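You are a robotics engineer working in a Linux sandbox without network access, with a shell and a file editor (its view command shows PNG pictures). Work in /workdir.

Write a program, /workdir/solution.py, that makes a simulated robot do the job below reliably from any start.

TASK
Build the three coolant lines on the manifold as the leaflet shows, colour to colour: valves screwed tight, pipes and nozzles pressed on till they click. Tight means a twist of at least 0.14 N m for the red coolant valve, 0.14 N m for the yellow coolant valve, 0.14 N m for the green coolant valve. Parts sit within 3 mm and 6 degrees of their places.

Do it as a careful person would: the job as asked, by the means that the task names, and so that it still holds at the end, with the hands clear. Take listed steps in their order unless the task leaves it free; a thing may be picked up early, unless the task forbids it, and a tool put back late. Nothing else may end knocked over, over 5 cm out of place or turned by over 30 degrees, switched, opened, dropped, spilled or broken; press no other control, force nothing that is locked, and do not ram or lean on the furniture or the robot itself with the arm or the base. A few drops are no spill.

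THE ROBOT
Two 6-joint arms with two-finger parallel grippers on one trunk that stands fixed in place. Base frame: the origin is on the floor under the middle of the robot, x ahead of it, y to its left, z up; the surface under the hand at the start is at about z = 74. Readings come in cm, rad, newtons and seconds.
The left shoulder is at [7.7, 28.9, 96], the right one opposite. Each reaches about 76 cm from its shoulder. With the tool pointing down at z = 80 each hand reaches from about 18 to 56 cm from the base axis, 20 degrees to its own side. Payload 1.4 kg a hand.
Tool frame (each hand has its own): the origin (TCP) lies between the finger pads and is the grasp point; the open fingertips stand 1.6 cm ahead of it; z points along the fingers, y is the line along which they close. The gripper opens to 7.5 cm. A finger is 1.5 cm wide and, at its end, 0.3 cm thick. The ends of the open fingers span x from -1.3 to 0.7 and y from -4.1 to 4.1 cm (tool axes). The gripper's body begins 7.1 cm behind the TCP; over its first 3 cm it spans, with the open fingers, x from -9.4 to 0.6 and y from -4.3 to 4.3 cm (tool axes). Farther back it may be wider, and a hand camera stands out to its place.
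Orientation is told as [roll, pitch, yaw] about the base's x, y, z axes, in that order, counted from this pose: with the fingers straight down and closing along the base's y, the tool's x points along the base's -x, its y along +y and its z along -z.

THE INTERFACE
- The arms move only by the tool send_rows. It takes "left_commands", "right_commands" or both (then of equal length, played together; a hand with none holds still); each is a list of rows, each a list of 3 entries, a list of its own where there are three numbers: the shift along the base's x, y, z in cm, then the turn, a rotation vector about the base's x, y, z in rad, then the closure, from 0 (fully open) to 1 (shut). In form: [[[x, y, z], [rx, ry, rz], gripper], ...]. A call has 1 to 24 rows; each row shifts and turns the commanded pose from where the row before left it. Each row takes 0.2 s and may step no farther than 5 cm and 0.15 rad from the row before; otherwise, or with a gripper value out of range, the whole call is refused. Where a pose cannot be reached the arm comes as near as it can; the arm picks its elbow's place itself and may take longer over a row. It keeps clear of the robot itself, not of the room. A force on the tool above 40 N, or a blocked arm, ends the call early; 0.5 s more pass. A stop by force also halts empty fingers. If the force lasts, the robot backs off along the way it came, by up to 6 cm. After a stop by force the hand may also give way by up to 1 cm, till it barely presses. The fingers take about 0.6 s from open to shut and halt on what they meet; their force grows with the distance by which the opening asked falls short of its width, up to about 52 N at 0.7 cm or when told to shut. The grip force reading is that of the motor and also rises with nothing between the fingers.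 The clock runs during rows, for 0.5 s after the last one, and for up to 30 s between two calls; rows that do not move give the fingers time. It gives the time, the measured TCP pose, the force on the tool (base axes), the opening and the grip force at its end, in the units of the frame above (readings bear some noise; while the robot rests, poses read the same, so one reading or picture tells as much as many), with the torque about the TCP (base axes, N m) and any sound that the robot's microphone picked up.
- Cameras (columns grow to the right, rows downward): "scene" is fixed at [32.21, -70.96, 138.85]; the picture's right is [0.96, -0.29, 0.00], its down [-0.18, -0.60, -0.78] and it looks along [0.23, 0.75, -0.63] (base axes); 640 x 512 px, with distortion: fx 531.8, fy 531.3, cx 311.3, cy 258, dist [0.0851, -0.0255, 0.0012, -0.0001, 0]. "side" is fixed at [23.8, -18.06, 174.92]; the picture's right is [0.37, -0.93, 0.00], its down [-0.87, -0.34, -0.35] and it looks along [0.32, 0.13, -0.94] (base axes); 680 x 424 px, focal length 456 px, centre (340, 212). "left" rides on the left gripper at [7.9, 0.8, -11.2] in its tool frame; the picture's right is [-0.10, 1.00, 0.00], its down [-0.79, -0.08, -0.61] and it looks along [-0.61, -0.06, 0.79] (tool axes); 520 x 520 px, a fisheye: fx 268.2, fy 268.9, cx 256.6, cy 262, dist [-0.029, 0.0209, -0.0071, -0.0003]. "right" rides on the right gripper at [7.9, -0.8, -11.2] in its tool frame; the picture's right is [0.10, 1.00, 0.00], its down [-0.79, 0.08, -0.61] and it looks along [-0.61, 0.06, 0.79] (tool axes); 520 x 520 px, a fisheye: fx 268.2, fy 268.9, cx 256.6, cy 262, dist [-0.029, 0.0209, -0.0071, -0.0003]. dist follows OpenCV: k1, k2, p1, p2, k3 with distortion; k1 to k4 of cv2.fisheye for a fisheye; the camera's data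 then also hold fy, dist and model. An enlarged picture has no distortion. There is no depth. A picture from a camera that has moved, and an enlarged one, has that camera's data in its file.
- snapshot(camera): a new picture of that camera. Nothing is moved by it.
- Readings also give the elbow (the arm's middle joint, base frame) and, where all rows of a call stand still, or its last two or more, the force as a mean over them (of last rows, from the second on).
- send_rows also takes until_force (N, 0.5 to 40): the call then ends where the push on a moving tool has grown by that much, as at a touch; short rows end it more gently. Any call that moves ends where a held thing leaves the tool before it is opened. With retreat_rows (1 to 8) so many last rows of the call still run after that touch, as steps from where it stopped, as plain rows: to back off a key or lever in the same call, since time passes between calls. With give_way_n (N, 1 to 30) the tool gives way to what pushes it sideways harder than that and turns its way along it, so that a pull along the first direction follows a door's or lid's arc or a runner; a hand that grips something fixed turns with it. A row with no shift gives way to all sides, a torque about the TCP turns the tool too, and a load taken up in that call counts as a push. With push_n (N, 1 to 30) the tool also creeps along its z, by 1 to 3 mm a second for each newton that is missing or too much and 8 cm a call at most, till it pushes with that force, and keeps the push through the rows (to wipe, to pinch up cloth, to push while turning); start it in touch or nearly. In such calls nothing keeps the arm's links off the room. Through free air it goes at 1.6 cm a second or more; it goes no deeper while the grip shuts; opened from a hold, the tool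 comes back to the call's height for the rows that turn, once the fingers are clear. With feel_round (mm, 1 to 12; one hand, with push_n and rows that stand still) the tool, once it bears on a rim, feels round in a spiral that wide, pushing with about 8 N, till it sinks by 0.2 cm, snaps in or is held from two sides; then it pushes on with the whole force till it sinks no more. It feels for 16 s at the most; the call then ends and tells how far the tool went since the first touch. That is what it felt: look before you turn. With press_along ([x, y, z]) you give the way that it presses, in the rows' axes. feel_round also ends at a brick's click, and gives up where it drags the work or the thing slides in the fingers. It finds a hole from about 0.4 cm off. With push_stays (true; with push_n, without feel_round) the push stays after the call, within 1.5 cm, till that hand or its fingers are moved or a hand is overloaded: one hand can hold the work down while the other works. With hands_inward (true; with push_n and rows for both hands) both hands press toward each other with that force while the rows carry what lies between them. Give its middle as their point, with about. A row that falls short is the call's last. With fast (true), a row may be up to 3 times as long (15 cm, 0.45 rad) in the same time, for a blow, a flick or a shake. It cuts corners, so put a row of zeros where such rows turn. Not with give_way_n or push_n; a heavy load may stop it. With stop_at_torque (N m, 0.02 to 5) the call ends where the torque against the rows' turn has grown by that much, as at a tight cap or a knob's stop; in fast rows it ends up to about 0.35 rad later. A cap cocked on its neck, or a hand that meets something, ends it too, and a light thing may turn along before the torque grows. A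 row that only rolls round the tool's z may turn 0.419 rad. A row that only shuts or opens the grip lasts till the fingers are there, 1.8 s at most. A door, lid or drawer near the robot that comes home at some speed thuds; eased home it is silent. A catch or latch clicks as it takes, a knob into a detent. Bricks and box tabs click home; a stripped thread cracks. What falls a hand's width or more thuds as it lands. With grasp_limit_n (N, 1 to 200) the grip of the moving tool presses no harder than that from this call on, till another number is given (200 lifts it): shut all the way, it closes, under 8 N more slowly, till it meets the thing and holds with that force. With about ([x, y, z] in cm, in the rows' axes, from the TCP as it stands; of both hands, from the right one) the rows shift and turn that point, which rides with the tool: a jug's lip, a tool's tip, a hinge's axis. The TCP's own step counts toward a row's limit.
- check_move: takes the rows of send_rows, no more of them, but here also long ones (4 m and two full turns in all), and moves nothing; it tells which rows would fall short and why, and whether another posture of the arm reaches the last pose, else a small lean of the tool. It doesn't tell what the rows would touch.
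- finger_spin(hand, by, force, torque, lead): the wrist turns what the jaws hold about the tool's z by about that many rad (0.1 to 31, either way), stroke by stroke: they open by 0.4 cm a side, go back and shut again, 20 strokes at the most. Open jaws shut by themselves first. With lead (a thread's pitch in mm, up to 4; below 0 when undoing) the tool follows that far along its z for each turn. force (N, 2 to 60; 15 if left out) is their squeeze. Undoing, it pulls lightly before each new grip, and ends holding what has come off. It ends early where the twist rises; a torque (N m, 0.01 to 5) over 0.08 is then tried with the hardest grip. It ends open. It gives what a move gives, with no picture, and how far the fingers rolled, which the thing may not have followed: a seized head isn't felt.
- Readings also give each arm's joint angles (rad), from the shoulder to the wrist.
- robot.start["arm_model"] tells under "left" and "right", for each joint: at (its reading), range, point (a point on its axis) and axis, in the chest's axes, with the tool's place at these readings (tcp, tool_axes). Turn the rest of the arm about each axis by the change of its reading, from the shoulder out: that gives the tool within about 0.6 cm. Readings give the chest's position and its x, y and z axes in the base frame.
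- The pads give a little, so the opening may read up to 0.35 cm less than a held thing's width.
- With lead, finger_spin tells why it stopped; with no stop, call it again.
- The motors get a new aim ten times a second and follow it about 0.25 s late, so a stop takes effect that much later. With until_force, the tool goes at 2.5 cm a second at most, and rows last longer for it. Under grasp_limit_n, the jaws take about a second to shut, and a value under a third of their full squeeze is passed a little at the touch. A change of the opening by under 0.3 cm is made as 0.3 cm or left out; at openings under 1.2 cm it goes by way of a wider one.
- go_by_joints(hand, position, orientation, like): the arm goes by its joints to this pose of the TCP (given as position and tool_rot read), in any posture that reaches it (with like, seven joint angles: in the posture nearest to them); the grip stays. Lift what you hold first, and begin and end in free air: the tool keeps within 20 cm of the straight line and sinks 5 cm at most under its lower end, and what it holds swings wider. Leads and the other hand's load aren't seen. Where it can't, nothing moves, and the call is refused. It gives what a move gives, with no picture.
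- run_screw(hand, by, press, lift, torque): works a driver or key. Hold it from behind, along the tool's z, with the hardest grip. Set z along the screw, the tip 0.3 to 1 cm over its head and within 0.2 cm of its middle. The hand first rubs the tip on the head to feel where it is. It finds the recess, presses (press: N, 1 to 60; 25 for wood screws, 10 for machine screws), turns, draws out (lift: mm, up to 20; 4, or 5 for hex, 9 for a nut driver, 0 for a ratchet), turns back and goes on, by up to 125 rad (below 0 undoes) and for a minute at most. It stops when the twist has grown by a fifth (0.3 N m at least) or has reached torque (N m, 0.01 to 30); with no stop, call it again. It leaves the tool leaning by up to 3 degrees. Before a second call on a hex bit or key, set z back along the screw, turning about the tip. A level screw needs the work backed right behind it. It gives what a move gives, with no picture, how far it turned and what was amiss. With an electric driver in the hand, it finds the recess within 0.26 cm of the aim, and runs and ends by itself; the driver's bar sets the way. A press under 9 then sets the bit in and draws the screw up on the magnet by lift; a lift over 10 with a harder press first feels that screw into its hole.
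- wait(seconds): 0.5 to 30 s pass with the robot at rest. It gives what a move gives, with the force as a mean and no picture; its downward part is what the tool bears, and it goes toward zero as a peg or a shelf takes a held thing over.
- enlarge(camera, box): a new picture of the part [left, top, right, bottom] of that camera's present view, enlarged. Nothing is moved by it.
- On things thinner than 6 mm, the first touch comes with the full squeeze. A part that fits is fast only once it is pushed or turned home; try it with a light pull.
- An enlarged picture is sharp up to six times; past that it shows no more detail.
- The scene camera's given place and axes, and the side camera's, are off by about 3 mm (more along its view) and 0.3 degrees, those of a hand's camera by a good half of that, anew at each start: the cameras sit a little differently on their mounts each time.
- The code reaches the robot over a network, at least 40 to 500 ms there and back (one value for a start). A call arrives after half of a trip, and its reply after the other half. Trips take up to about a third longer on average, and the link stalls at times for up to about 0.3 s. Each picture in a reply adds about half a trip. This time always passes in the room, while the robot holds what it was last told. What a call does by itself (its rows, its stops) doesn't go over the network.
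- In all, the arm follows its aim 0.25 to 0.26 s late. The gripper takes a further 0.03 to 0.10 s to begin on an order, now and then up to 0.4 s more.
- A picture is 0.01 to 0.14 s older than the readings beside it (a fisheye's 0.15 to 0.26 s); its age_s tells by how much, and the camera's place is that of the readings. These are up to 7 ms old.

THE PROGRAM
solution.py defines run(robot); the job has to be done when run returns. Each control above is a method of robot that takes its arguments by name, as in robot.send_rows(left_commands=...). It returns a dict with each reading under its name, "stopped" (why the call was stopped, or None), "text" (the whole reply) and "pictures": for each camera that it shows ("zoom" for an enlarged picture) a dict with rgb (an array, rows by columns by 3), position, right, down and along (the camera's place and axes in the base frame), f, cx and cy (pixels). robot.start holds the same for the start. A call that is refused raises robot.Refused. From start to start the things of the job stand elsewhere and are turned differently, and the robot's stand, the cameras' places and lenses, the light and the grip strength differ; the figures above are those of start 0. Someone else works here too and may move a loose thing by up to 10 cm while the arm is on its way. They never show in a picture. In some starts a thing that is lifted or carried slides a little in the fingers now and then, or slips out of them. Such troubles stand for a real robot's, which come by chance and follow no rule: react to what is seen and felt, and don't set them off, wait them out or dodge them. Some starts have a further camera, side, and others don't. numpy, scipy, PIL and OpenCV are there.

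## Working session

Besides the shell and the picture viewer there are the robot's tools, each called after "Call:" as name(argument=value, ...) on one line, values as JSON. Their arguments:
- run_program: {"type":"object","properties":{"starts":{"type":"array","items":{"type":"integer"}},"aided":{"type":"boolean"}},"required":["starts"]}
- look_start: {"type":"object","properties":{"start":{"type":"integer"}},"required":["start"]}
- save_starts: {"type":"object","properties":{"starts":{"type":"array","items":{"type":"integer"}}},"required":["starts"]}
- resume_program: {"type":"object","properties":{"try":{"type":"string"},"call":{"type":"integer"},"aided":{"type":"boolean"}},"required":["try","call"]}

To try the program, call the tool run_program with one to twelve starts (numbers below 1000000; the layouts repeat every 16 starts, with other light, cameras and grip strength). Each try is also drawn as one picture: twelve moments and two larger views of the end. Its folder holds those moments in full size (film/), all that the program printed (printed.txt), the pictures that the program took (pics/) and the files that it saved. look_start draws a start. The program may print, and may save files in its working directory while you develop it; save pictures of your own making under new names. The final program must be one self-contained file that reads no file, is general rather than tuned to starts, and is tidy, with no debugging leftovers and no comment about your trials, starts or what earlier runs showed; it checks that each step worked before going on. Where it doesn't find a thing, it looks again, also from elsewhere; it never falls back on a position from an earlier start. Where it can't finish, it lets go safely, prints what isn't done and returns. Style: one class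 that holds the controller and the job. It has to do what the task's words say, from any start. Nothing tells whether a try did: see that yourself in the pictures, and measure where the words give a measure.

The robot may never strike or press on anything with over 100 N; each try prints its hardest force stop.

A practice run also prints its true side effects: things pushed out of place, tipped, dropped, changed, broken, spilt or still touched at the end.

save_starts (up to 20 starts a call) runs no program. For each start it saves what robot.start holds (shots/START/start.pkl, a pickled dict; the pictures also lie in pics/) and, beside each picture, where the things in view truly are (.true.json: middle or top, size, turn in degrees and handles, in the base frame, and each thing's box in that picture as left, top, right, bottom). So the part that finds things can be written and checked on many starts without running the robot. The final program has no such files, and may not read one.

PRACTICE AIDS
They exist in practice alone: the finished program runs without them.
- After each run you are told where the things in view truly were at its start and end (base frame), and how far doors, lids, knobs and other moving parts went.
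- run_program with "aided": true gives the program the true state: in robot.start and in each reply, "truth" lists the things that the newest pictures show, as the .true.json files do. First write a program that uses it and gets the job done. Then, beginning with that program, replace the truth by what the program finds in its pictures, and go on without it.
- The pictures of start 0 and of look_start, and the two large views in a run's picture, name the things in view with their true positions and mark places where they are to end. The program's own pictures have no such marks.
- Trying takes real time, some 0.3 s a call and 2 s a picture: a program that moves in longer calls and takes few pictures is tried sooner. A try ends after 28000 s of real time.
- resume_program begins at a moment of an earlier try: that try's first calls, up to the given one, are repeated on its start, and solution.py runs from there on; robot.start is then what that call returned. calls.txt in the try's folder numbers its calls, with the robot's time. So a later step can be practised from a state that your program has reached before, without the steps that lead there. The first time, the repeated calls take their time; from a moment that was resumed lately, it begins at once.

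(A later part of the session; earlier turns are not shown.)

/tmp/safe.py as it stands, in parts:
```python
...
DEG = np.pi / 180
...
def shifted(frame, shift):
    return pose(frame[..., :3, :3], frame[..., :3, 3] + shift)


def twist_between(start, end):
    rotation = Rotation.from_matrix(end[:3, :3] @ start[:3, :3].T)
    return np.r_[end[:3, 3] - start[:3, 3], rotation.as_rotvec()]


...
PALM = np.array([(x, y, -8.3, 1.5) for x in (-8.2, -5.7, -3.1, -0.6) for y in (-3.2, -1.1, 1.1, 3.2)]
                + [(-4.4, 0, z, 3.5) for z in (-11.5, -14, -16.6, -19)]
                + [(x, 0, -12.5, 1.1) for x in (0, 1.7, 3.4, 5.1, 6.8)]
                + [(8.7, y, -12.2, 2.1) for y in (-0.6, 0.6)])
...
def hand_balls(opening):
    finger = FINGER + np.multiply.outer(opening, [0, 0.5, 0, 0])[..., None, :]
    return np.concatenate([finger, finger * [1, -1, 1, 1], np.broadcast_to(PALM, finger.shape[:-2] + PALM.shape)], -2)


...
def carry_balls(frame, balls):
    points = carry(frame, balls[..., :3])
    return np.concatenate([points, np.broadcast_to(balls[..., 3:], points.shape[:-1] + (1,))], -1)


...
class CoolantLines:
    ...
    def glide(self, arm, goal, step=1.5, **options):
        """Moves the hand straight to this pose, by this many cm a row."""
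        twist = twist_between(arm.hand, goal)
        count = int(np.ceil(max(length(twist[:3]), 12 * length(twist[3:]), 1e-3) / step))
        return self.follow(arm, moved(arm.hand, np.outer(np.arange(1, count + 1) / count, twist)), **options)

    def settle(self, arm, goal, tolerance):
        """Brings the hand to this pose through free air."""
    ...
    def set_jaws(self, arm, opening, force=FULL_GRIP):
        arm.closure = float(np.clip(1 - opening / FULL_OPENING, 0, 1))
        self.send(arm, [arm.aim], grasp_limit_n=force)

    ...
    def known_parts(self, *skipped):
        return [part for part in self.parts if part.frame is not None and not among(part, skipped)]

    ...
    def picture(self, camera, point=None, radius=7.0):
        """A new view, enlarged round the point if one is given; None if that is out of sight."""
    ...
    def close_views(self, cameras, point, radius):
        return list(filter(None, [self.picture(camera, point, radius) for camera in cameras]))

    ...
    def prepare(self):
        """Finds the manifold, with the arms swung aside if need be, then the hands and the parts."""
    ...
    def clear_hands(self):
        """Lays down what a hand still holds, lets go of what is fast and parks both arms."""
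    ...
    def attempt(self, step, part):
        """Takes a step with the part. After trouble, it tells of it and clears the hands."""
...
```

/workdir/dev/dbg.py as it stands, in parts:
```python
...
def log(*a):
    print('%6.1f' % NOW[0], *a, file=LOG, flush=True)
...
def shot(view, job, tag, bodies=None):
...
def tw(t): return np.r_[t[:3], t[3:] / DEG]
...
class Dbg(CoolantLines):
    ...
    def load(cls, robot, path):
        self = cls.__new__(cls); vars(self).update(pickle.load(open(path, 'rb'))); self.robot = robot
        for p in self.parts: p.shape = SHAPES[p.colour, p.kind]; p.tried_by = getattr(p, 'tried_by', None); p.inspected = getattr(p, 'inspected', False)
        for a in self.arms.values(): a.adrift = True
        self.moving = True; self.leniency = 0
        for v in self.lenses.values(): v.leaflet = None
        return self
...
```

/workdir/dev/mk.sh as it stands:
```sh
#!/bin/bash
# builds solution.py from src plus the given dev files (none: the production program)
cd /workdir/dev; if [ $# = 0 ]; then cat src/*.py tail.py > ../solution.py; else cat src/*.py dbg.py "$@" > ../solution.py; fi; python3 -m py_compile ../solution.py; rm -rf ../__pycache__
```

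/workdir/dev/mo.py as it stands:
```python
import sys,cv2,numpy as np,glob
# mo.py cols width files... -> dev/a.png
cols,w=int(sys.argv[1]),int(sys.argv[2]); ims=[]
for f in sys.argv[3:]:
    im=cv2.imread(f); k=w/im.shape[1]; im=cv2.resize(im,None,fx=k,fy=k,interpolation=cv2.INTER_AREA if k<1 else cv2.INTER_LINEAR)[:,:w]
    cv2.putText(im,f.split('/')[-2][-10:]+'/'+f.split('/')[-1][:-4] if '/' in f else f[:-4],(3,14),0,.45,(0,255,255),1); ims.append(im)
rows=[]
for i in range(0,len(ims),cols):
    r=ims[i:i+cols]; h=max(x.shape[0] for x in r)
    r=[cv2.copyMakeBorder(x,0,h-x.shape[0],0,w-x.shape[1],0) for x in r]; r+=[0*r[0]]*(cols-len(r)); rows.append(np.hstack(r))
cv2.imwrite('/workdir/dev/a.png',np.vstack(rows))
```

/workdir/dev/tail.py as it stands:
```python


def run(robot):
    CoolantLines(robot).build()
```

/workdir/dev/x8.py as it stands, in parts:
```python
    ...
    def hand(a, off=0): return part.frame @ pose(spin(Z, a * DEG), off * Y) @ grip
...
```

View /workdir/dev/a.png

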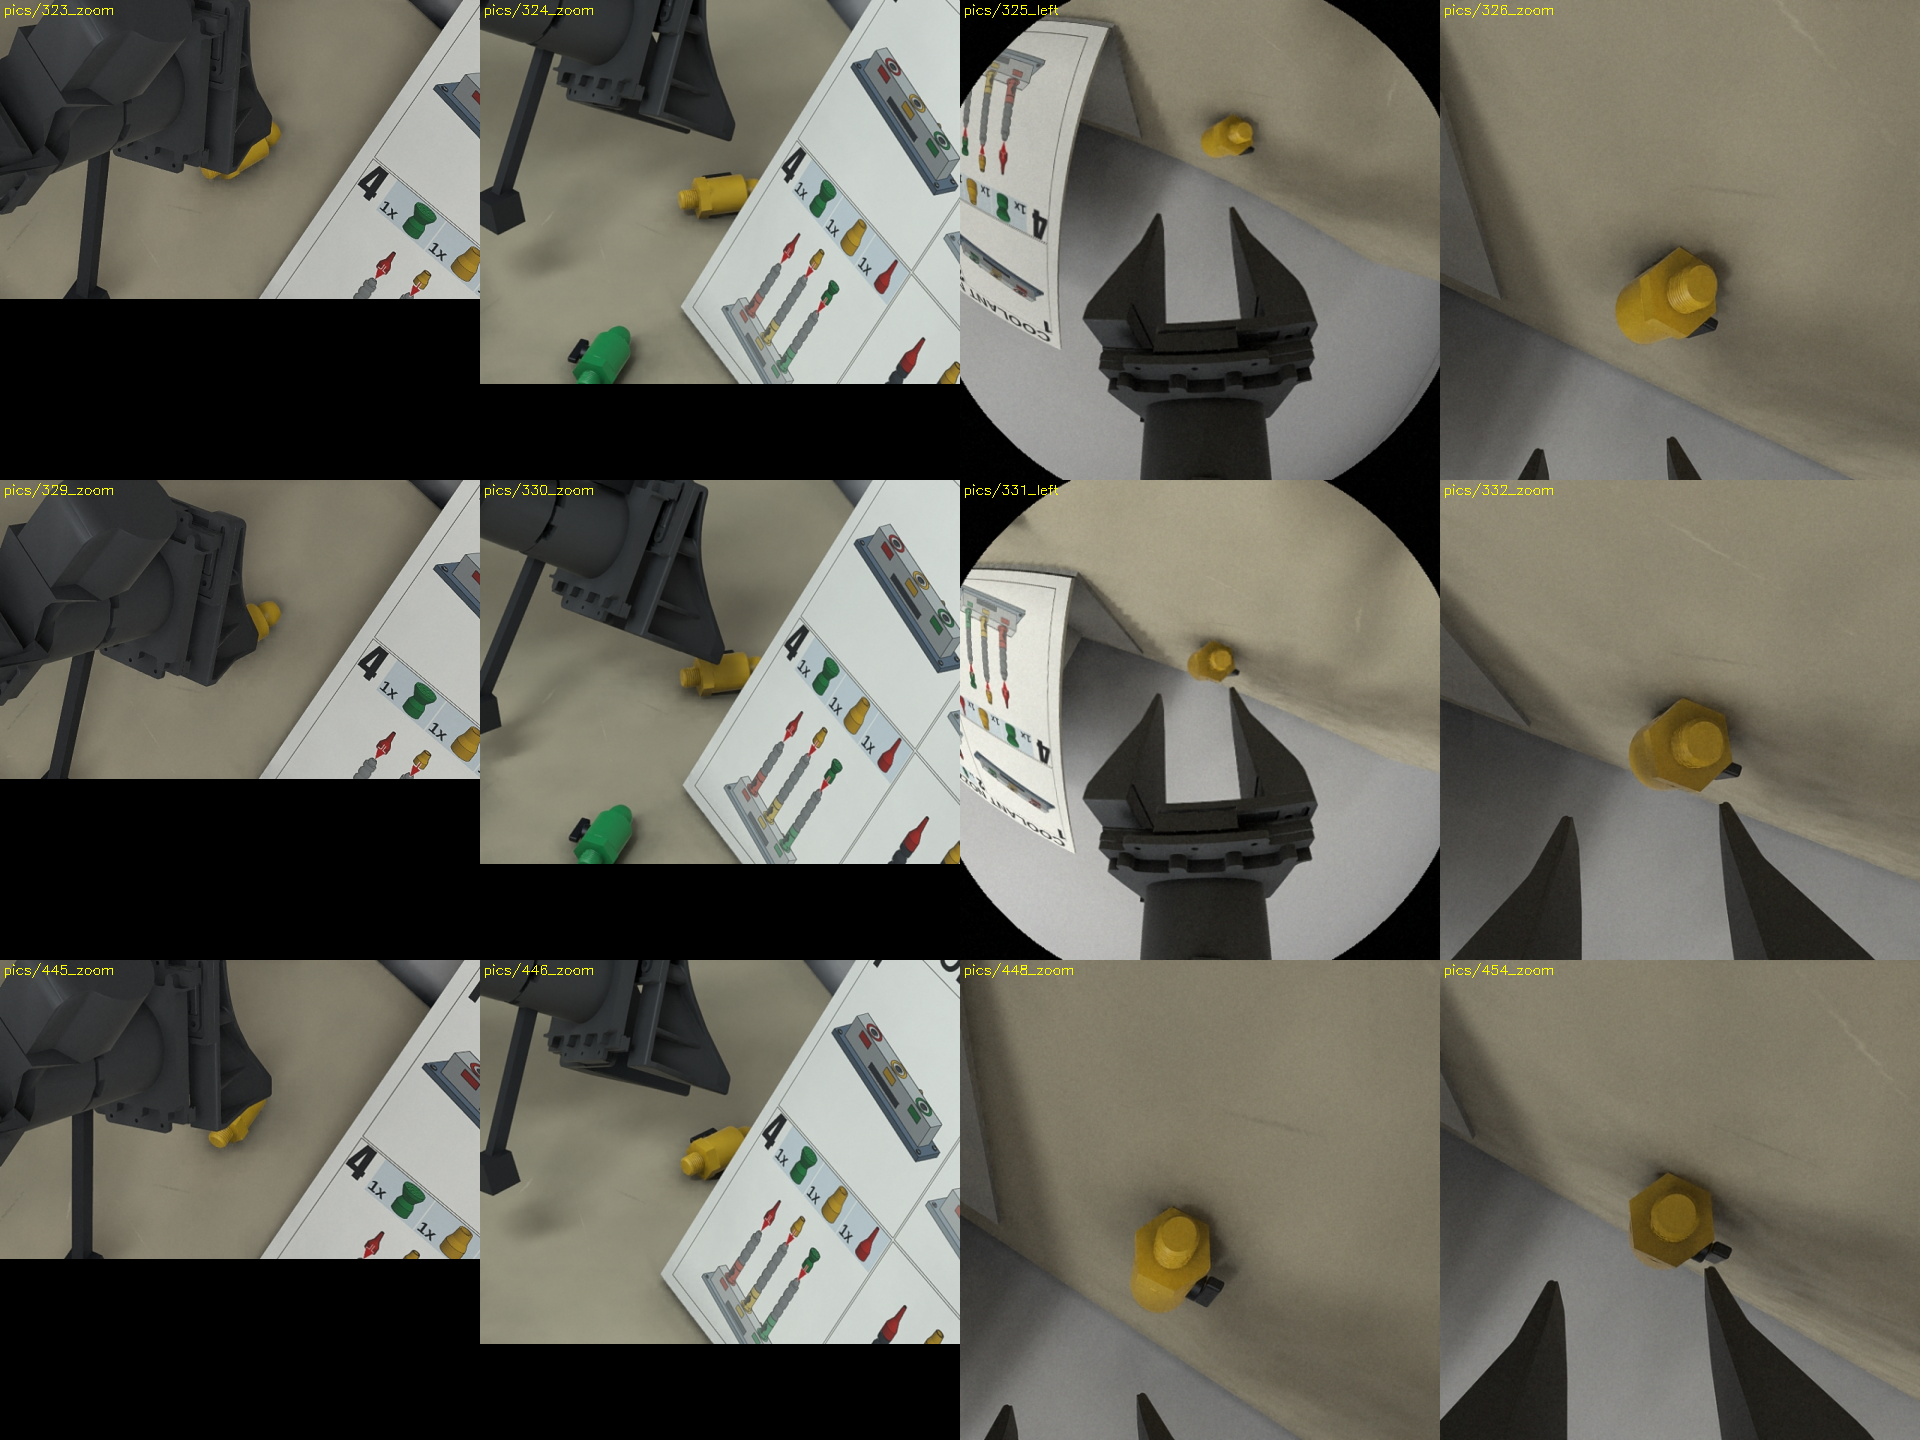

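```bash
cd /workdir/dev; cat > x44.py <<'E'
class Dbg2(Dbg):
    def close_in(self, arm, hand, way, force):
        self.settle(arm, shifted(hand, 2.6 * way), 0.15)
        for height in (0.5, 0, 0):
            self.glide(arm, shifted(hand, height * way), 0.7); log('closing', height, tw(twist_between(hand, arm.hand)), arm.load[:3])
        b = carry_balls(hand, hand_balls(arm.opening)); low = b[:, 2] - b[:, 3]; log('lowest finger %.2f palm %.2f' % (low[:-len(PALM)].min(), low[-len(PALM):].min()), 'jaw roll %.0f' % (np.arcsin(hand[2, 1]) / DEG))
        far = force < 20 or np.arccos(-hand[2, 2]) > 45 * DEG
        if far:
            for v in [self.picture(arm.name)] + self.close_views(self.fixed_cameras, hand[:3, 3], 7): shot(v, self, 'open')
        self.set_jaws(arm, 0, force)
        if far:
            for v in [self.picture(arm.name)] + self.close_views(self.fixed_cameras, hand[:3, 3], 7): shot(v, self, 'shut')
@guarded
def run(robot):
    job = Dbg2(robot); job.prepare(); log('leaflet', job.leaflet[:3, 3], np.arctan2(job.leaflet[1,0], job.leaflet[0,0])/DEG)
    part = max(job.known_parts(), key=job.remoteness)
    for k in range(2):
        if not part.handy: job.attempt(job.handy_pick, part)
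    job.clear_hands()
E
./mk.sh x44.py
```

```text
(no output)
```

Call:
run_program(starts=[348,220,172,359,349,12])

```text
start 348: the program ran to its end; ended at 217 s after 167 calls; force stops 0; side effects: none; picture: runs/072_start348/film.png
truly, at the start (base frame, cm): red coolant valve middle [47.3, 15.4, 75.5], turned -23.0 degrees; short jointed pipe middle [38.2, -35.5, 75.2], turned 160.0 degrees; red needle nozzle middle [58.9, 36.0, 74.9], turned -19.0 degrees; yellow coolant valve middle [76.2, 13.9, 75.2], turned 80.0 degrees; long jointed pipe middle [52.5, -27.4, 81.1], turned -90.0 degrees; yellow wide nozzle middle [40.0, 29.0, 75.1], turned 119.0 degrees; green coolant valve middle [62.4, 2.2, 75.2], turned 132.0 degrees; medium jointed pipe middle [52.5, -34.0, 80.1], turned -90.0 degrees; green shower nozzle middle [59.1, -15.4, 75.4], turned 14.0 degrees
truly, at the end (base frame, cm): red coolant valve middle [47.3, 15.4, 75.5], turned -23.0 degrees; short jointed pipe middle [38.2, -35.5, 75.2], turned 160.0 degrees; red needle nozzle middle [58.9, 36.0, 74.9], turned -19.0 degrees; yellow coolant valve middle [26.4, 10.8, 75.2], turned 0.0 degrees; long jointed pipe middle [52.5, -27.4, 81.1], turned -90.0 degrees; yellow wide nozzle middle [40.0, 29.0, 75.1], turned 119.0 degrees; green coolant valve middle [62.4, 2.2, 75.2], turned 132.0 degrees; medium jointed pipe middle [52.5, -34.0, 80.1], turned -90.0 degrees; green shower nozzle middle [59.1, -15.4, 75.4], turned 14.0 degrees

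start 220: the program ran to its end; ended at 176 s after 153 calls; force stops 0; side effects: none; picture: runs/072_start220/film.png
truly, at the start (base frame, cm): red coolant valve middle [47.3, 15.4, 75.5], turned -23.0 degrees; short jointed pipe middle [38.2, -35.5, 75.2], turned 160.0 degrees; red needle nozzle middle [58.9, 36.0, 74.9], turned -19.0 degrees; yellow coolant valve middle [76.2, 13.9, 75.2], turned 80.0 degrees; long jointed pipe middle [52.5, -27.4, 81.1], turned -90.0 degrees; yellow wide nozzle middle [40.0, 29.0, 75.1], turned 119.0 degrees; green coolant valve middle [62.4, 2.2, 75.2], turned 132.0 degrees; medium jointed pipe middle [52.5, -34.0, 80.1], turned -90.0 degrees; green shower nozzle middle [59.1, -15.4, 75.4], turned 14.0 degrees
truly, at the end (base frame, cm): red coolant valve middle [47.3, 15.4, 75.5], turned -23.0 degrees; short jointed pipe middle [38.2, -35.5, 75.2], turned 160.0 degrees; red needle nozzle middle [58.9, 36.0, 74.9], turned -19.0 degrees; yellow coolant valve middle [79.5, 15.6, 75.2], turned 124.0 degrees; long jointed pipe middle [52.5, -27.4, 81.1], turned -90.0 degrees; yellow wide nozzle middle [40.0, 29.0, 75.1], turned 119.0 degrees; green coolant valve middle [62.4, 2.2, 75.2], turned 132.0 degrees; medium jointed pipe middle [52.5, -34.0, 80.1], turned -90.0 degrees; green shower nozzle middle [59.1, -15.4, 75.4], turned 14.0 degrees
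The yellow valve: the fingers missed it.
The yellow valve: the fingers missed it.

start 172: the program ran to its end; ended at 254 s after 164 calls; force stops 0; side effects: none; picture: runs/072_start172/film.png
truly, at the start (base frame, cm): red coolant valve middle [47.3, 15.4, 75.5], turned -23.0 degrees; short jointed pipe middle [38.2, -35.5, 75.2], turned 160.0 degrees; red needle nozzle middle [58.9, 36.0, 74.9], turned -19.0 degrees; yellow coolant valve middle [76.2, 13.9, 75.2], turned 80.0 degrees; long jointed pipe middle [52.5, -27.4, 81.1], turned -90.0 degrees; yellow wide nozzle middle [40.0, 29.0, 75.1], turned 119.0 degrees; green coolant valve middle [62.4, 2.2, 75.2], turned 132.0 degrees; medium jointed pipe middle [52.5, -34.0, 80.1], turned -90.0 degrees; green shower nozzle middle [59.1, -15.4, 75.4], turned 14.0 degrees
truly, at the end (base frame, cm): red coolant valve middle [47.3, 15.4, 75.5], turned -23.0 degrees; short jointed pipe middle [38.2, -35.5, 75.2], turned 160.0 degrees; red needle nozzle middle [58.9, 36.0, 74.9], turned -19.0 degrees; yellow coolant valve middle [26.2, 11.4, 75.2], turned -4.0 degrees; long jointed pipe middle [52.5, -27.4, 81.1], turned -90.0 degrees; yellow wide nozzle middle [40.0, 29.0, 75.1], turned 119.0 degrees; green coolant valve middle [62.4, 2.2, 75.2], turned 132.0 degrees; medium jointed pipe middle [52.5, -34.0, 80.1], turned -90.0 degrees; green shower nozzle middle [59.1, -15.4, 75.4], turned 14.0 degrees

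start 359: the program ran to its end; ended at 165 s after 115 calls; force stops 0; side effects: none; picture: runs/072_start359/film.png
truly, at the start (base frame, cm): red coolant valve middle [55.0, 7.3, 75.5], turned 74.0 degrees; short jointed pipe middle [47.2, -31.1, 75.6], turned 106.0 degrees; red needle nozzle middle [34.9, 18.5, 74.9], turned -122.0 degrees; yellow coolant valve middle [79.3, 23.5, 75.2], turned -13.0 degrees; long jointed pipe middle [52.5, -27.4, 81.1], turned -90.0 degrees; yellow wide nozzle middle [68.0, 26.2, 75.1], turned -76.0 degrees; green coolant valve middle [68.6, 17.7, 75.2], turned -120.0 degrees; medium jointed pipe middle [52.5, -34.0, 80.1], turned -90.0 degrees; green shower nozzle middle [58.5, 24.9, 75.4], turned -128.0 degrees
truly, at the end (base frame, cm): red coolant valve middle [55.0, 7.3, 75.5], turned 74.0 degrees; short jointed pipe middle [47.2, -31.1, 75.6], turned 106.0 degrees; red needle nozzle middle [34.9, 18.5, 74.9], turned -122.0 degrees; yellow coolant valve middle [80.6, 22.6, 75.2], turned 28.0 degrees; long jointed pipe middle [52.5, -27.4, 81.1], turned -90.0 degrees; yellow wide nozzle middle [64.8, 24.2, 75.1], turned 84.0 degrees; green coolant valve middle [68.6, 17.7, 75.2], turned -120.0 degrees; medium jointed pipe middle [52.5, -34.0, 80.1], turned -90.0 degrees; green shower nozzle middle [58.5, 24.9, 75.4], turned -128.0 degrees
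The yellow valve: no hand can get at it.
The yellow valve: no hand can get at it.

start 349: the program ran to its end; ended at 156 s after 121 calls; force stops 0; side effects: none; picture: runs/072_start349/film.png
truly, at the start (base frame, cm): red coolant valve middle [54.0, 32.6, 75.2], turned -147.0 degrees; short jointed pipe middle [42.9, -44.1, 75.2], turned -52.0 degrees; red needle nozzle middle [58.1, 3.2, 74.9], turned 61.0 degrees; yellow coolant valve middle [77.4, 21.8, 75.2], turned 176.0 degrees; long jointed pipe middle [52.5, -27.4, 81.1], turned -90.0 degrees; yellow wide nozzle middle [32.9, 7.5, 75.1], turned 2.0 degrees; green coolant valve middle [47.7, 22.8, 75.5], turned 169.0 degrees; medium jointed pipe middle [52.5, -34.0, 80.1], turned -90.0 degrees; green shower nozzle middle [61.7, -15.8, 75.4], turned 98.0 degrees
truly, at the end (base frame, cm): red coolant valve middle [54.0, 32.6, 75.2], turned -147.0 degrees; short jointed pipe middle [42.9, -44.1, 75.2], turned -52.0 degrees; red needle nozzle middle [58.1, 3.2, 74.9], turned 61.0 degrees; yellow coolant valve middle [77.4, 21.8, 75.2], turned 176.0 degrees; long jointed pipe middle [52.5, -27.4, 81.1], turned -90.0 degrees; yellow wide nozzle middle [32.9, 7.5, 75.1], turned 2.0 degrees; green coolant valve middle [47.7, 22.8, 75.5], turned 169.0 degrees; medium jointed pipe middle [52.5, -34.0, 80.1], turned -90.0 degrees; green shower nozzle middle [61.7, -15.8, 75.4], turned 98.0 degrees
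The yellow valve: it can not be gripped as it lies.
The yellow valve: it can not be gripped as it lies.

start 12: the program ran to its end; ended at 194 s after 166 calls; force stops 0; side effects: none; picture: runs/072_start12/film.png
truly, at the start (base frame, cm): red coolant valve middle [47.3, 15.4, 75.5], turned -23.0 degrees; short jointed pipe middle [38.2, -35.5, 75.2], turned 160.0 degrees; red needle nozzle middle [58.9, 36.0, 74.9], turned -19.0 degrees; yellow coolant valve middle [76.2, 13.9, 75.2], turned 80.0 degrees; long jointed pipe middle [52.5, -27.4, 81.1], turned -90.0 degrees; yellow wide nozzle middle [40.0, 29.0, 75.1], turned 119.0 degrees; green coolant valve middle [62.4, 2.2, 75.2], turned 132.0 degrees; medium jointed pipe middle [52.5, -34.0, 80.1], turned -90.0 degrees; green shower nozzle middle [59.1, -15.4, 75.4], turned 14.0 degrees
truly, at the end (base frame, cm): red coolant valve middle [47.3, 15.4, 75.5], turned -23.0 degrees; short jointed pipe middle [38.2, -35.5, 75.2], turned 160.0 degrees; red needle nozzle middle [58.9, 36.0, 74.9], turned -19.0 degrees; yellow coolant valve middle [26.2, 10.4, 75.2], turned -2.0 degrees; long jointed pipe middle [52.5, -27.4, 81.1], turned -90.0 degrees; yellow wide nozzle middle [40.0, 29.0, 75.1], turned 119.0 degrees; green coolant valve middle [62.4, 2.2, 75.2], turned 132.0 degrees; medium jointed pipe middle [52.5, -34.0, 80.1], turned -90.0 degrees; green shower nozzle middle [59.1, -15.4, 75.4], turned 14.0 degrees
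```

```bash
cd /workdir; cp dev/solution_071.py solution.py; for s in 348 220 172 12 359 349; do echo == $s; grep -E "leaflet|PICK|DRAG|RAKE|dragged|raked|TROUBLE|PUT|STOP|shut|lowest|replan|check_place" runs/072_start$s/log.txt | cut -c1-200 | head -32; done
```

```text
== 348
 114.6 leaflet [20.75 -7.75  0.  ] 3.1964285714285716
 114.6 DRAG yellow valve [26.11 20.95  1.66] head -10 slope 0 sc 0.89 len 0 left cost 5.2 open 4.1 w 2.3 foot [ 0.46 -0.74  0.39] slant 157 lean 59 q [-14.  82.  41.   2.   5.  33.]
 128.1 check_place [ 0.1   0.04 -0.  ] yellow valve [26.21 20.99  1.65] head -10 slope 1 sc 0.81
 128.1 replan left cost 5.6 open 4.1 w 2.3 foot [ 0.4  -0.67  0.42] slant 156 lean 59 q [-15.  81.  42.   0.   2.  32.]
 133.8 check_place [-0.04  0.02  0.02] yellow valve [26.17 21.01  1.68] head -10 slope 1 sc 0.77
 133.8 replan left cost 5.5 open 4.1 w 2.3 foot [ 0.29 -0.66  0.43] slant 153 lean 57 q [-14.  82.  38.   5.   3.  28.]
 145.7 lowest finger 0.10 palm 0.24 jaw roll 24
 150.6 shut 1.14
 163.4 check_place [ 0.93 -0.43 -0.4 ] yellow valve [18.41 22.91  1.28] head -41 slope 1 sc 0.87
 163.4 dragged yellow valve [18.41 22.91  1.28] head -41 slope 1 sc 0.87
 163.4 PICK yellow valve [18.41 22.91  1.28] head -41 slope 1 sc 0.87 len 0 left cost 3.7 open 4.1 w 2.3 foot [ 0.42 -0.    0.7 ] slant 130 lean 41 q [-8. 76. 40. 32. 21. 24.]
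 175.3 check_place [ 0.11 -0.    0.17] yellow valve [18.52 22.91  1.45] head -41 slope 1 sc 0.87
 175.3 replan left cost 3.8 open 4.1 w 2.3 foot [0.42 0.   0.35] slant 130 lean 41 q [-8. 78. 36. 34. 21. 23.]
 179.6 check_place [ 0.02  0.01 -0.03] yellow valve [18.54 22.92  1.42] head -41 slope 2 sc 0.86
 179.6 replan left cost 3.6 open 4.1 w 2.3 foot [0.42 0.   0.35] slant 130 lean 42 q [-8. 77. 37. 32. 21. 24.]
 190.9 lowest finger 0.28 palm 3.14 jaw roll -0
 192.5 shut 2.54
 208.0 PUT yellow valve [-24.21  18.1    1.3 ] head -90 slope -0 sc 0.86
== 220
  97.8 leaflet [20.75 -7.75  0.  ] 3.1964285714285716
  97.8 DRAG yellow valve [26.09 20.98  1.58] head -10 slope 1 sc 0.89 len 0 left cost 5.3 open 4.1 w 2.3 foot [0.63 0.38 0.44] slant 147 lean 56 q [-12.  85.  30.  12.   1. -29.]
 110.7 check_place [ 0.15  0.12 -0.11] yellow valve [26.24 21.11  1.48] head -11 slope 2 sc 0.83
 110.7 replan left cost 6.4 open 4.1 w 2.3 foot [0.36 0.52 0.44] slant 148 lean 56 q [-13.  85.  32.  11.  -4. -30.]
 114.7 check_place [-0.02  0.03 -0.06] yellow valve [26.22 21.14  1.42] head -11 slope 2 sc 0.79
 114.7 replan left cost 6.6 open 4.1 w 2.3 foot [0.46 0.54 0.49] slant 148 lean 55 q [-13.  86.  29.  13.  -5. -30.]
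 121.7 lowest finger 0.02 palm 0.20 jaw roll -19
 125.6 shut 0.0
 129.3 TROUBLE yellow valve RuntimeError('the fingers missed it')
 135.8 DRAG yellow valve [26.92 22.88  1.47] head 42 slope -3 sc 0.88 len 0 left cost 7.5 open 5.3 w 3.5 foot [ 0.03 -1.46  0.94] slant -148 lean 60 q [-14.  84.  35.   3.   3.  32.]
 149.5 check_place [0.11 0.16 0.02] yellow valve [27.03 23.04  1.49] head 42 slope -3 sc 0.88
 149.5 replan left cost 7.9 open 5.8 w 4.0 foot [ 0.02 -1.75  0.77] slant -143 lean 61 q [-13.  85.  34.   3.   7.  34.]
 153.7 check_place [ 0.09 -0.07 -0.  ] yellow valve [27.12 22.98  1.49] head 42 slope -3 sc 0.87
 153.7 replan left cost 7.6 open 5.2 w 3.4 foot [ 0.01 -1.42  1.07] slant -136 lean 61 q [-13.  83.  39.   0.   7.  39.]
 161.0 lowest finger 0.22 palm 0.54 jaw roll 33
 166.1 shut 0.0
 170.2 TROUBLE yellow valve RuntimeError('the fingers missed it')
== 172
 129.0 leaflet [21. -8.  0.] 3.8214285714285725
 129.0 DRAG yellow valve [26.09 21.    1.58] head -10 slope 1 sc 0.88 len 0 left cost 5.5 open 4.1 w 2.3 foot [0.49 0.3  0.41] slant 147 lean 56 q [-11.  85.  32.  10.   3. -26.]
 146.6 check_place [0.08 0.1  0.02] yellow valve [26.17 21.1   1.6 ] head -11 slope 2 sc 0.83
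 146.6 replan left cost 5.5 open 4.1 w 2.3 foot [0.42 0.49 0.42] slant 147 lean 55 q [-13.  86.  29.  13.  -5. -28.]
 153.8 check_place [-0.02 -0.08  0.01] yellow valve [26.16 21.02  1.61] head -11 slope 1 sc 0.76
 153.8 replan left cost 5.4 open 4.1 w 2.3 foot [0.38 0.62 0.49] slant 149 lean 55 q [-14.  85.  31.  12.  -8. -34.]
 169.9 lowest finger 0.17 palm 0.43 jaw roll -20
 176.7 shut 1.14
 191.7 check_place [ 0.44  0.79 -0.19] yellow valve [17.91 24.14  1.42] head 17 slope 1 sc 0.89
 191.7 dragged yellow valve [17.91 24.14  1.42] head 17 slope 1 sc 0.89
 191.7 PICK yellow valve [17.91 24.14  1.42] head 17 slope 1 sc 0.89 len 0 left cost 2.2 open 5.0 w 3.2 foot [ 1.15 -0.44 -0.26] slant 130 lean 41 q [-16.  76.  39.  32. -21. -30.]
 206.8 check_place [ 0.03 -0.09  0.14] yellow valve [17.93 24.05  1.56] head 17 slope 1 sc 0.88
 206.8 replan left cost 2.3 open 5.0 w 3.2 foot [ 1.15 -0.44 -0.26] slant 130 lean 41 q [-16.  76.  39.  32. -21. -30.]
 212.8 check_place [-0.06  0.03  0.03] yellow valve [17.87 24.07  1.59] head 17 slope 1 sc 0.84
 212.8 replan left cost 2.2 open 5.0 w 3.2 foot [ 1.15 -0.44 -0.26] slant 130 lean 41 q [-16.  76.  40.  32. -21. -30.]
 222.0 lowest finger 0.49 palm 3.44 jaw roll 0
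 223.3 shut 3.28
 243.2 PUT yellow valve [-24.23  18.15   1.08] head -90 slope -0 sc 0.84
== 12
 101.1 leaflet [20.75 -8.25  0.  ] 3.1964285714285716
 101.1 DRAG yellow valve [26.07 20.99  1.4 ] head -10 slope 1 sc 0.86 len 0 left cost 6.2 open 4.1 w 2.3 foot [ 0.57 -0.4   0.46] slant 147 lean 55 q [-16.  87.  27.  14.  -5.  17.]
 115.2 check_place [0.12 0.18 0.02] yellow valve [26.19 21.17  1.42] head -10 slope -0 sc 0.84
 115.2 replan left cost 6.1 open 4.1 w 2.3 foot [ 0.71 -0.51  0.42] slant 152 lean 58 q [-16.  82.  38.   4.  -3.  25.]
 120.4 check_place [ 0.01 -0.05 -0.19] yellow valve [26.2  21.13  1.23] head -10 slope 1 sc 0.76
 120.4 replan left cost 7.1 open 4.1 w 2.3 foot [ 0.57 -0.66  0.51] slant 149 lean 55 q [-14.  85.  31.  11.   4.  23.]
 130.6 lowest finger 0.01 palm 0.28 jaw roll 19
 134.9 shut 1.16
 146.5 check_place [ 0.67 -0.67 -0.03] yellow valve [18.17 22.78  1.21] head -36 slope 0 sc 0.83
 146.5 dragged yellow valve [18.17 22.78  1.21] head -36 slope 0 sc 0.83
 146.5 PICK yellow valve [18.17 22.78  1.21] head -36 slope 0 sc 0.83 len 0 left cost 3.2 open 5.0 w 3.2 foot [ 1.15 -0.44 -0.26] slant 130 lean 40 q [-10.  77.  38.  31.  17.  18.]
 156.4 check_place [ 0.22 -0.13  0.04] yellow valve [18.39 22.65  1.25] head -36 slope 1 sc 0.84
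 156.4 replan left cost 3.2 open 5.0 w 3.2 foot [ 1.15 -0.44 -0.26] slant 130 lean 41 q [-9. 77. 37. 31. 17. 18.]
 160.5 check_place [-0.07 -0.01  0.07] yellow valve [18.33 22.65  1.32] head -36 slope 1 sc 0.84
 160.5 replan left cost 2.7 open 5.0 w 3.2 foot [ 1.15 -0.44 -0.26] slant 130 lean 41 q [-9. 77. 37. 31. 17. 19.]
 169.9 lowest finger 0.22 palm 3.33 jaw roll 0
 171.4 shut 3.33
 185.1 PUT yellow valve [-24.1   17.94   1.19] head -90 slope 0 sc 0.84
== 359
 111.5 leaflet [16.75 -2.   -0.  ] -0.6250000000000001
 111.5 RAKE yellow valve [28.89 31.12  1.43] head -103 slope 1 sc 0.91 len 0
 117.8 shut 0.0
 126.7 check_place [-0.01  0.1  -0.06] yellow valve [28.88 31.21  1.37] head -103 slope 1 sc 0.86
 142.5 check_place [ 3.16 -0.14  0.18] yellow valve [30.19 30.    1.55] head -62 slope 1 sc 0.83
 142.5 raked yellow valve [30.19 30.    1.55] head -62 slope 1 sc 0.83
 142.5 TROUBLE yellow valve RuntimeError('no hand can get at it')
 163.9 TROUBLE yellow valve RuntimeError('no hand can get at it')
== 349
 101.3 leaflet [18.25  0.    0.  ] 2.571428571428571
 101.3 DRAG yellow valve [27.87 29.3   1.34] head 86 slope 0 sc 0.85 len 0 left cost 9.8 open 4.6 w 2.8 foot [ 3.7  -2.78 -0.03] slant 111 lean 60 q [ -8.  87.  32.   3. -19. -50.]
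 113.6 check_place [-0.13  0.14 -0.02] yellow valve [27.74 29.44  1.32] head 86 slope -0 sc 0.81
 113.6 replan left cost 12.2 open 4.3 w 2.5 foot [-0.21 -0.86  1.54] slant -64 lean 60 q [-6. 86. 32.  4. 20. 53.]
 124.1 check_place [-0.07 -0.03 -0.02] yellow valve [27.68 29.41  1.3 ] head 86 slope 0 sc 0.70
 124.1 replan None
 124.1 TROUBLE yellow valve RuntimeError('it can not be gripped as it lies')
 133.5 DRAG yellow valve [27.68 29.41  1.3 ] head 86 slope 0 sc 0.70 len 0 left cost 9.4 open 3.7 w 2.8 foot [ 3.8  -2.75  0.05] slant 110 lean 59 q [ -7.  86.  32.   4. -17. -50.]
 144.8 check_place [-0.03 -0.03  0.1 ] yellow valve [27.65 29.38  1.4 ] head 86 slope 0 sc 0.79
 144.8 replan left cost 9.1 open 4.7 w 2.9 foot [ 3.59 -2.97  0.05] slant 111 lean 60 q [ -7.  85.  33.   3. -18. -46.]
 148.8 check_place [ 0.09  0.03 -0.1 ] yellow valve [27.74 29.41  1.3 ] head 86 slope -0 sc 0.74
 148.8 replan None
 148.8 TROUBLE yellow valve RuntimeError('it can not be gripped as it lies')
```

```bash
cd /workdir; grep -A12 "114.7 replan" runs/072_start220/log.txt | cut -c1-200; grep -B5 "lowest" runs/072_start348/log.txt | head -8 | cut -c1-200; grep -B5 "lowest" runs/072_start12/log.txt | head -6 | cut -c1-200;  python3 dev/mo.py 6 320 $(ls runs/072_start220/v*_open.jpg runs/072_start220/v*_shut.jpg | sort) $(ls runs/072_start348/v*_open.jpg runs/072_start348/v*_shut.jpg | sort| head -6) $(ls runs/072_start12/v*_open.jpg runs/072_start12/v*_shut.jpg | sort| head -6)
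```

```text
 114.7 replan left cost 6.6 open 4.1 w 2.3 foot [0.46 0.54 0.49] slant 148 lean 55 q [-13.  86.  29.  13.  -5. -30.]
 118.7 settle 1 [ 0.1   0.05 -0.01  0.07  0.13  0.12]
 120.1 closing 0.5 [ 0.15 -0.18  0.58 -0.11 -0.6  -0.22] [ 0.4 -0.   1.4]
 120.8 closing 0 [ 0.19  0.06  0.08  0.05 -0.54  0.14] [-3.1  0.8  3.8]
 121.7 closing 0 [ 0.13  0.26  0.07 -0.18 -0.51  0.1 ] [-1.2  0.2  0.5]
 121.7 lowest finger 0.02 palm 0.20 jaw roll -19
 125.6 shut 0.0
 129.3 TROUBLE yellow valve RuntimeError('the fingers missed it')
 134.7 SAVED 02 at call 112
 134.7 STEP 2 handy_pick yellow valve [26.22 21.14  1.42] head -11 slope 2 sc 0.79 cpu 38
 135.8 recognise ['side', 'scene'] yellow ['valve'] [27.92 24.24  1.5 ] ['yellow valve [26.92 22.88  1.47] head 42 slope -3 sc 0.88'] 2.6s
 135.8 DRAG yellow valve [26.92 22.88  1.47] head 42 slope -3 sc 0.88 len 0 left cost 7.5 open 5.3 w 3.5 foot [ 0.03 -1.46  0.94] slant -148 lean 60 q [-14.  84.  35.   3.   3.  32.]
 149.5 measure left ['left', 'side', 'scene'] True fix 0.0 0.0 own 0.85 hand [-0.05 -0.09 -0.03 -0.02  0.1   0.11] [('yellow', 'valve', np.float64(212.0), np.float64(0.83))]
 133.8 replan left cost 5.5 open 4.1 w 2.3 foot [ 0.29 -0.66  0.43] slant 153 lean 57 q [-14.  82.  38.   5.   3.  28.]
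 142.7 settle 5 [ 0.12  0.08  0.22 -0.03 -0.1   0.02]
 143.9 closing 0.5 [ 0.04  0.01  0.51 -0.08 -0.06 -0.08] [-2.   0.4  0.2]
 144.8 closing 0 [ 0.06  0.08  0.24 -0.04  0.03  0.37] [-2.   0.9  0.5]
 145.7 closing 0 [ 0.15  0.09  0.31 -0.28 -0.78  0.07] [ 1.8 -0.5  0.5]
 145.7 lowest finger 0.10 palm 0.24 jaw roll 24
--
 179.6 replan left cost 3.6 open 4.1 w 2.3 foot [0.42 0.   0.35] slant 130 lean 42 q [-8. 77. 37. 32. 21. 24.]
 120.4 replan left cost 7.1 open 4.1 w 2.3 foot [ 0.57 -0.66  0.51] slant 149 lean 55 q [-14.  85.  31.  11.   4.  23.]
 127.3 settle 5 [0.09 0.14 0.1  0.19 0.23 0.15]
 128.8 closing 0.5 [ 0.35 -0.25  1.08 -0.05 -0.81 -0.22] [ 1.6 -0.2 -0.3]
 129.8 closing 0 [-0.02  0.1   0.18  0.08 -0.41  0.13] [-1.4 -0.1  0.3]
 130.6 closing 0 [ 0.08  0.02  0.41 -0.03 -0.56  0.04] [ 0.1  0.8 -0.3]
 130.6 lowest finger 0.01 palm 0.28 jaw roll 19
```

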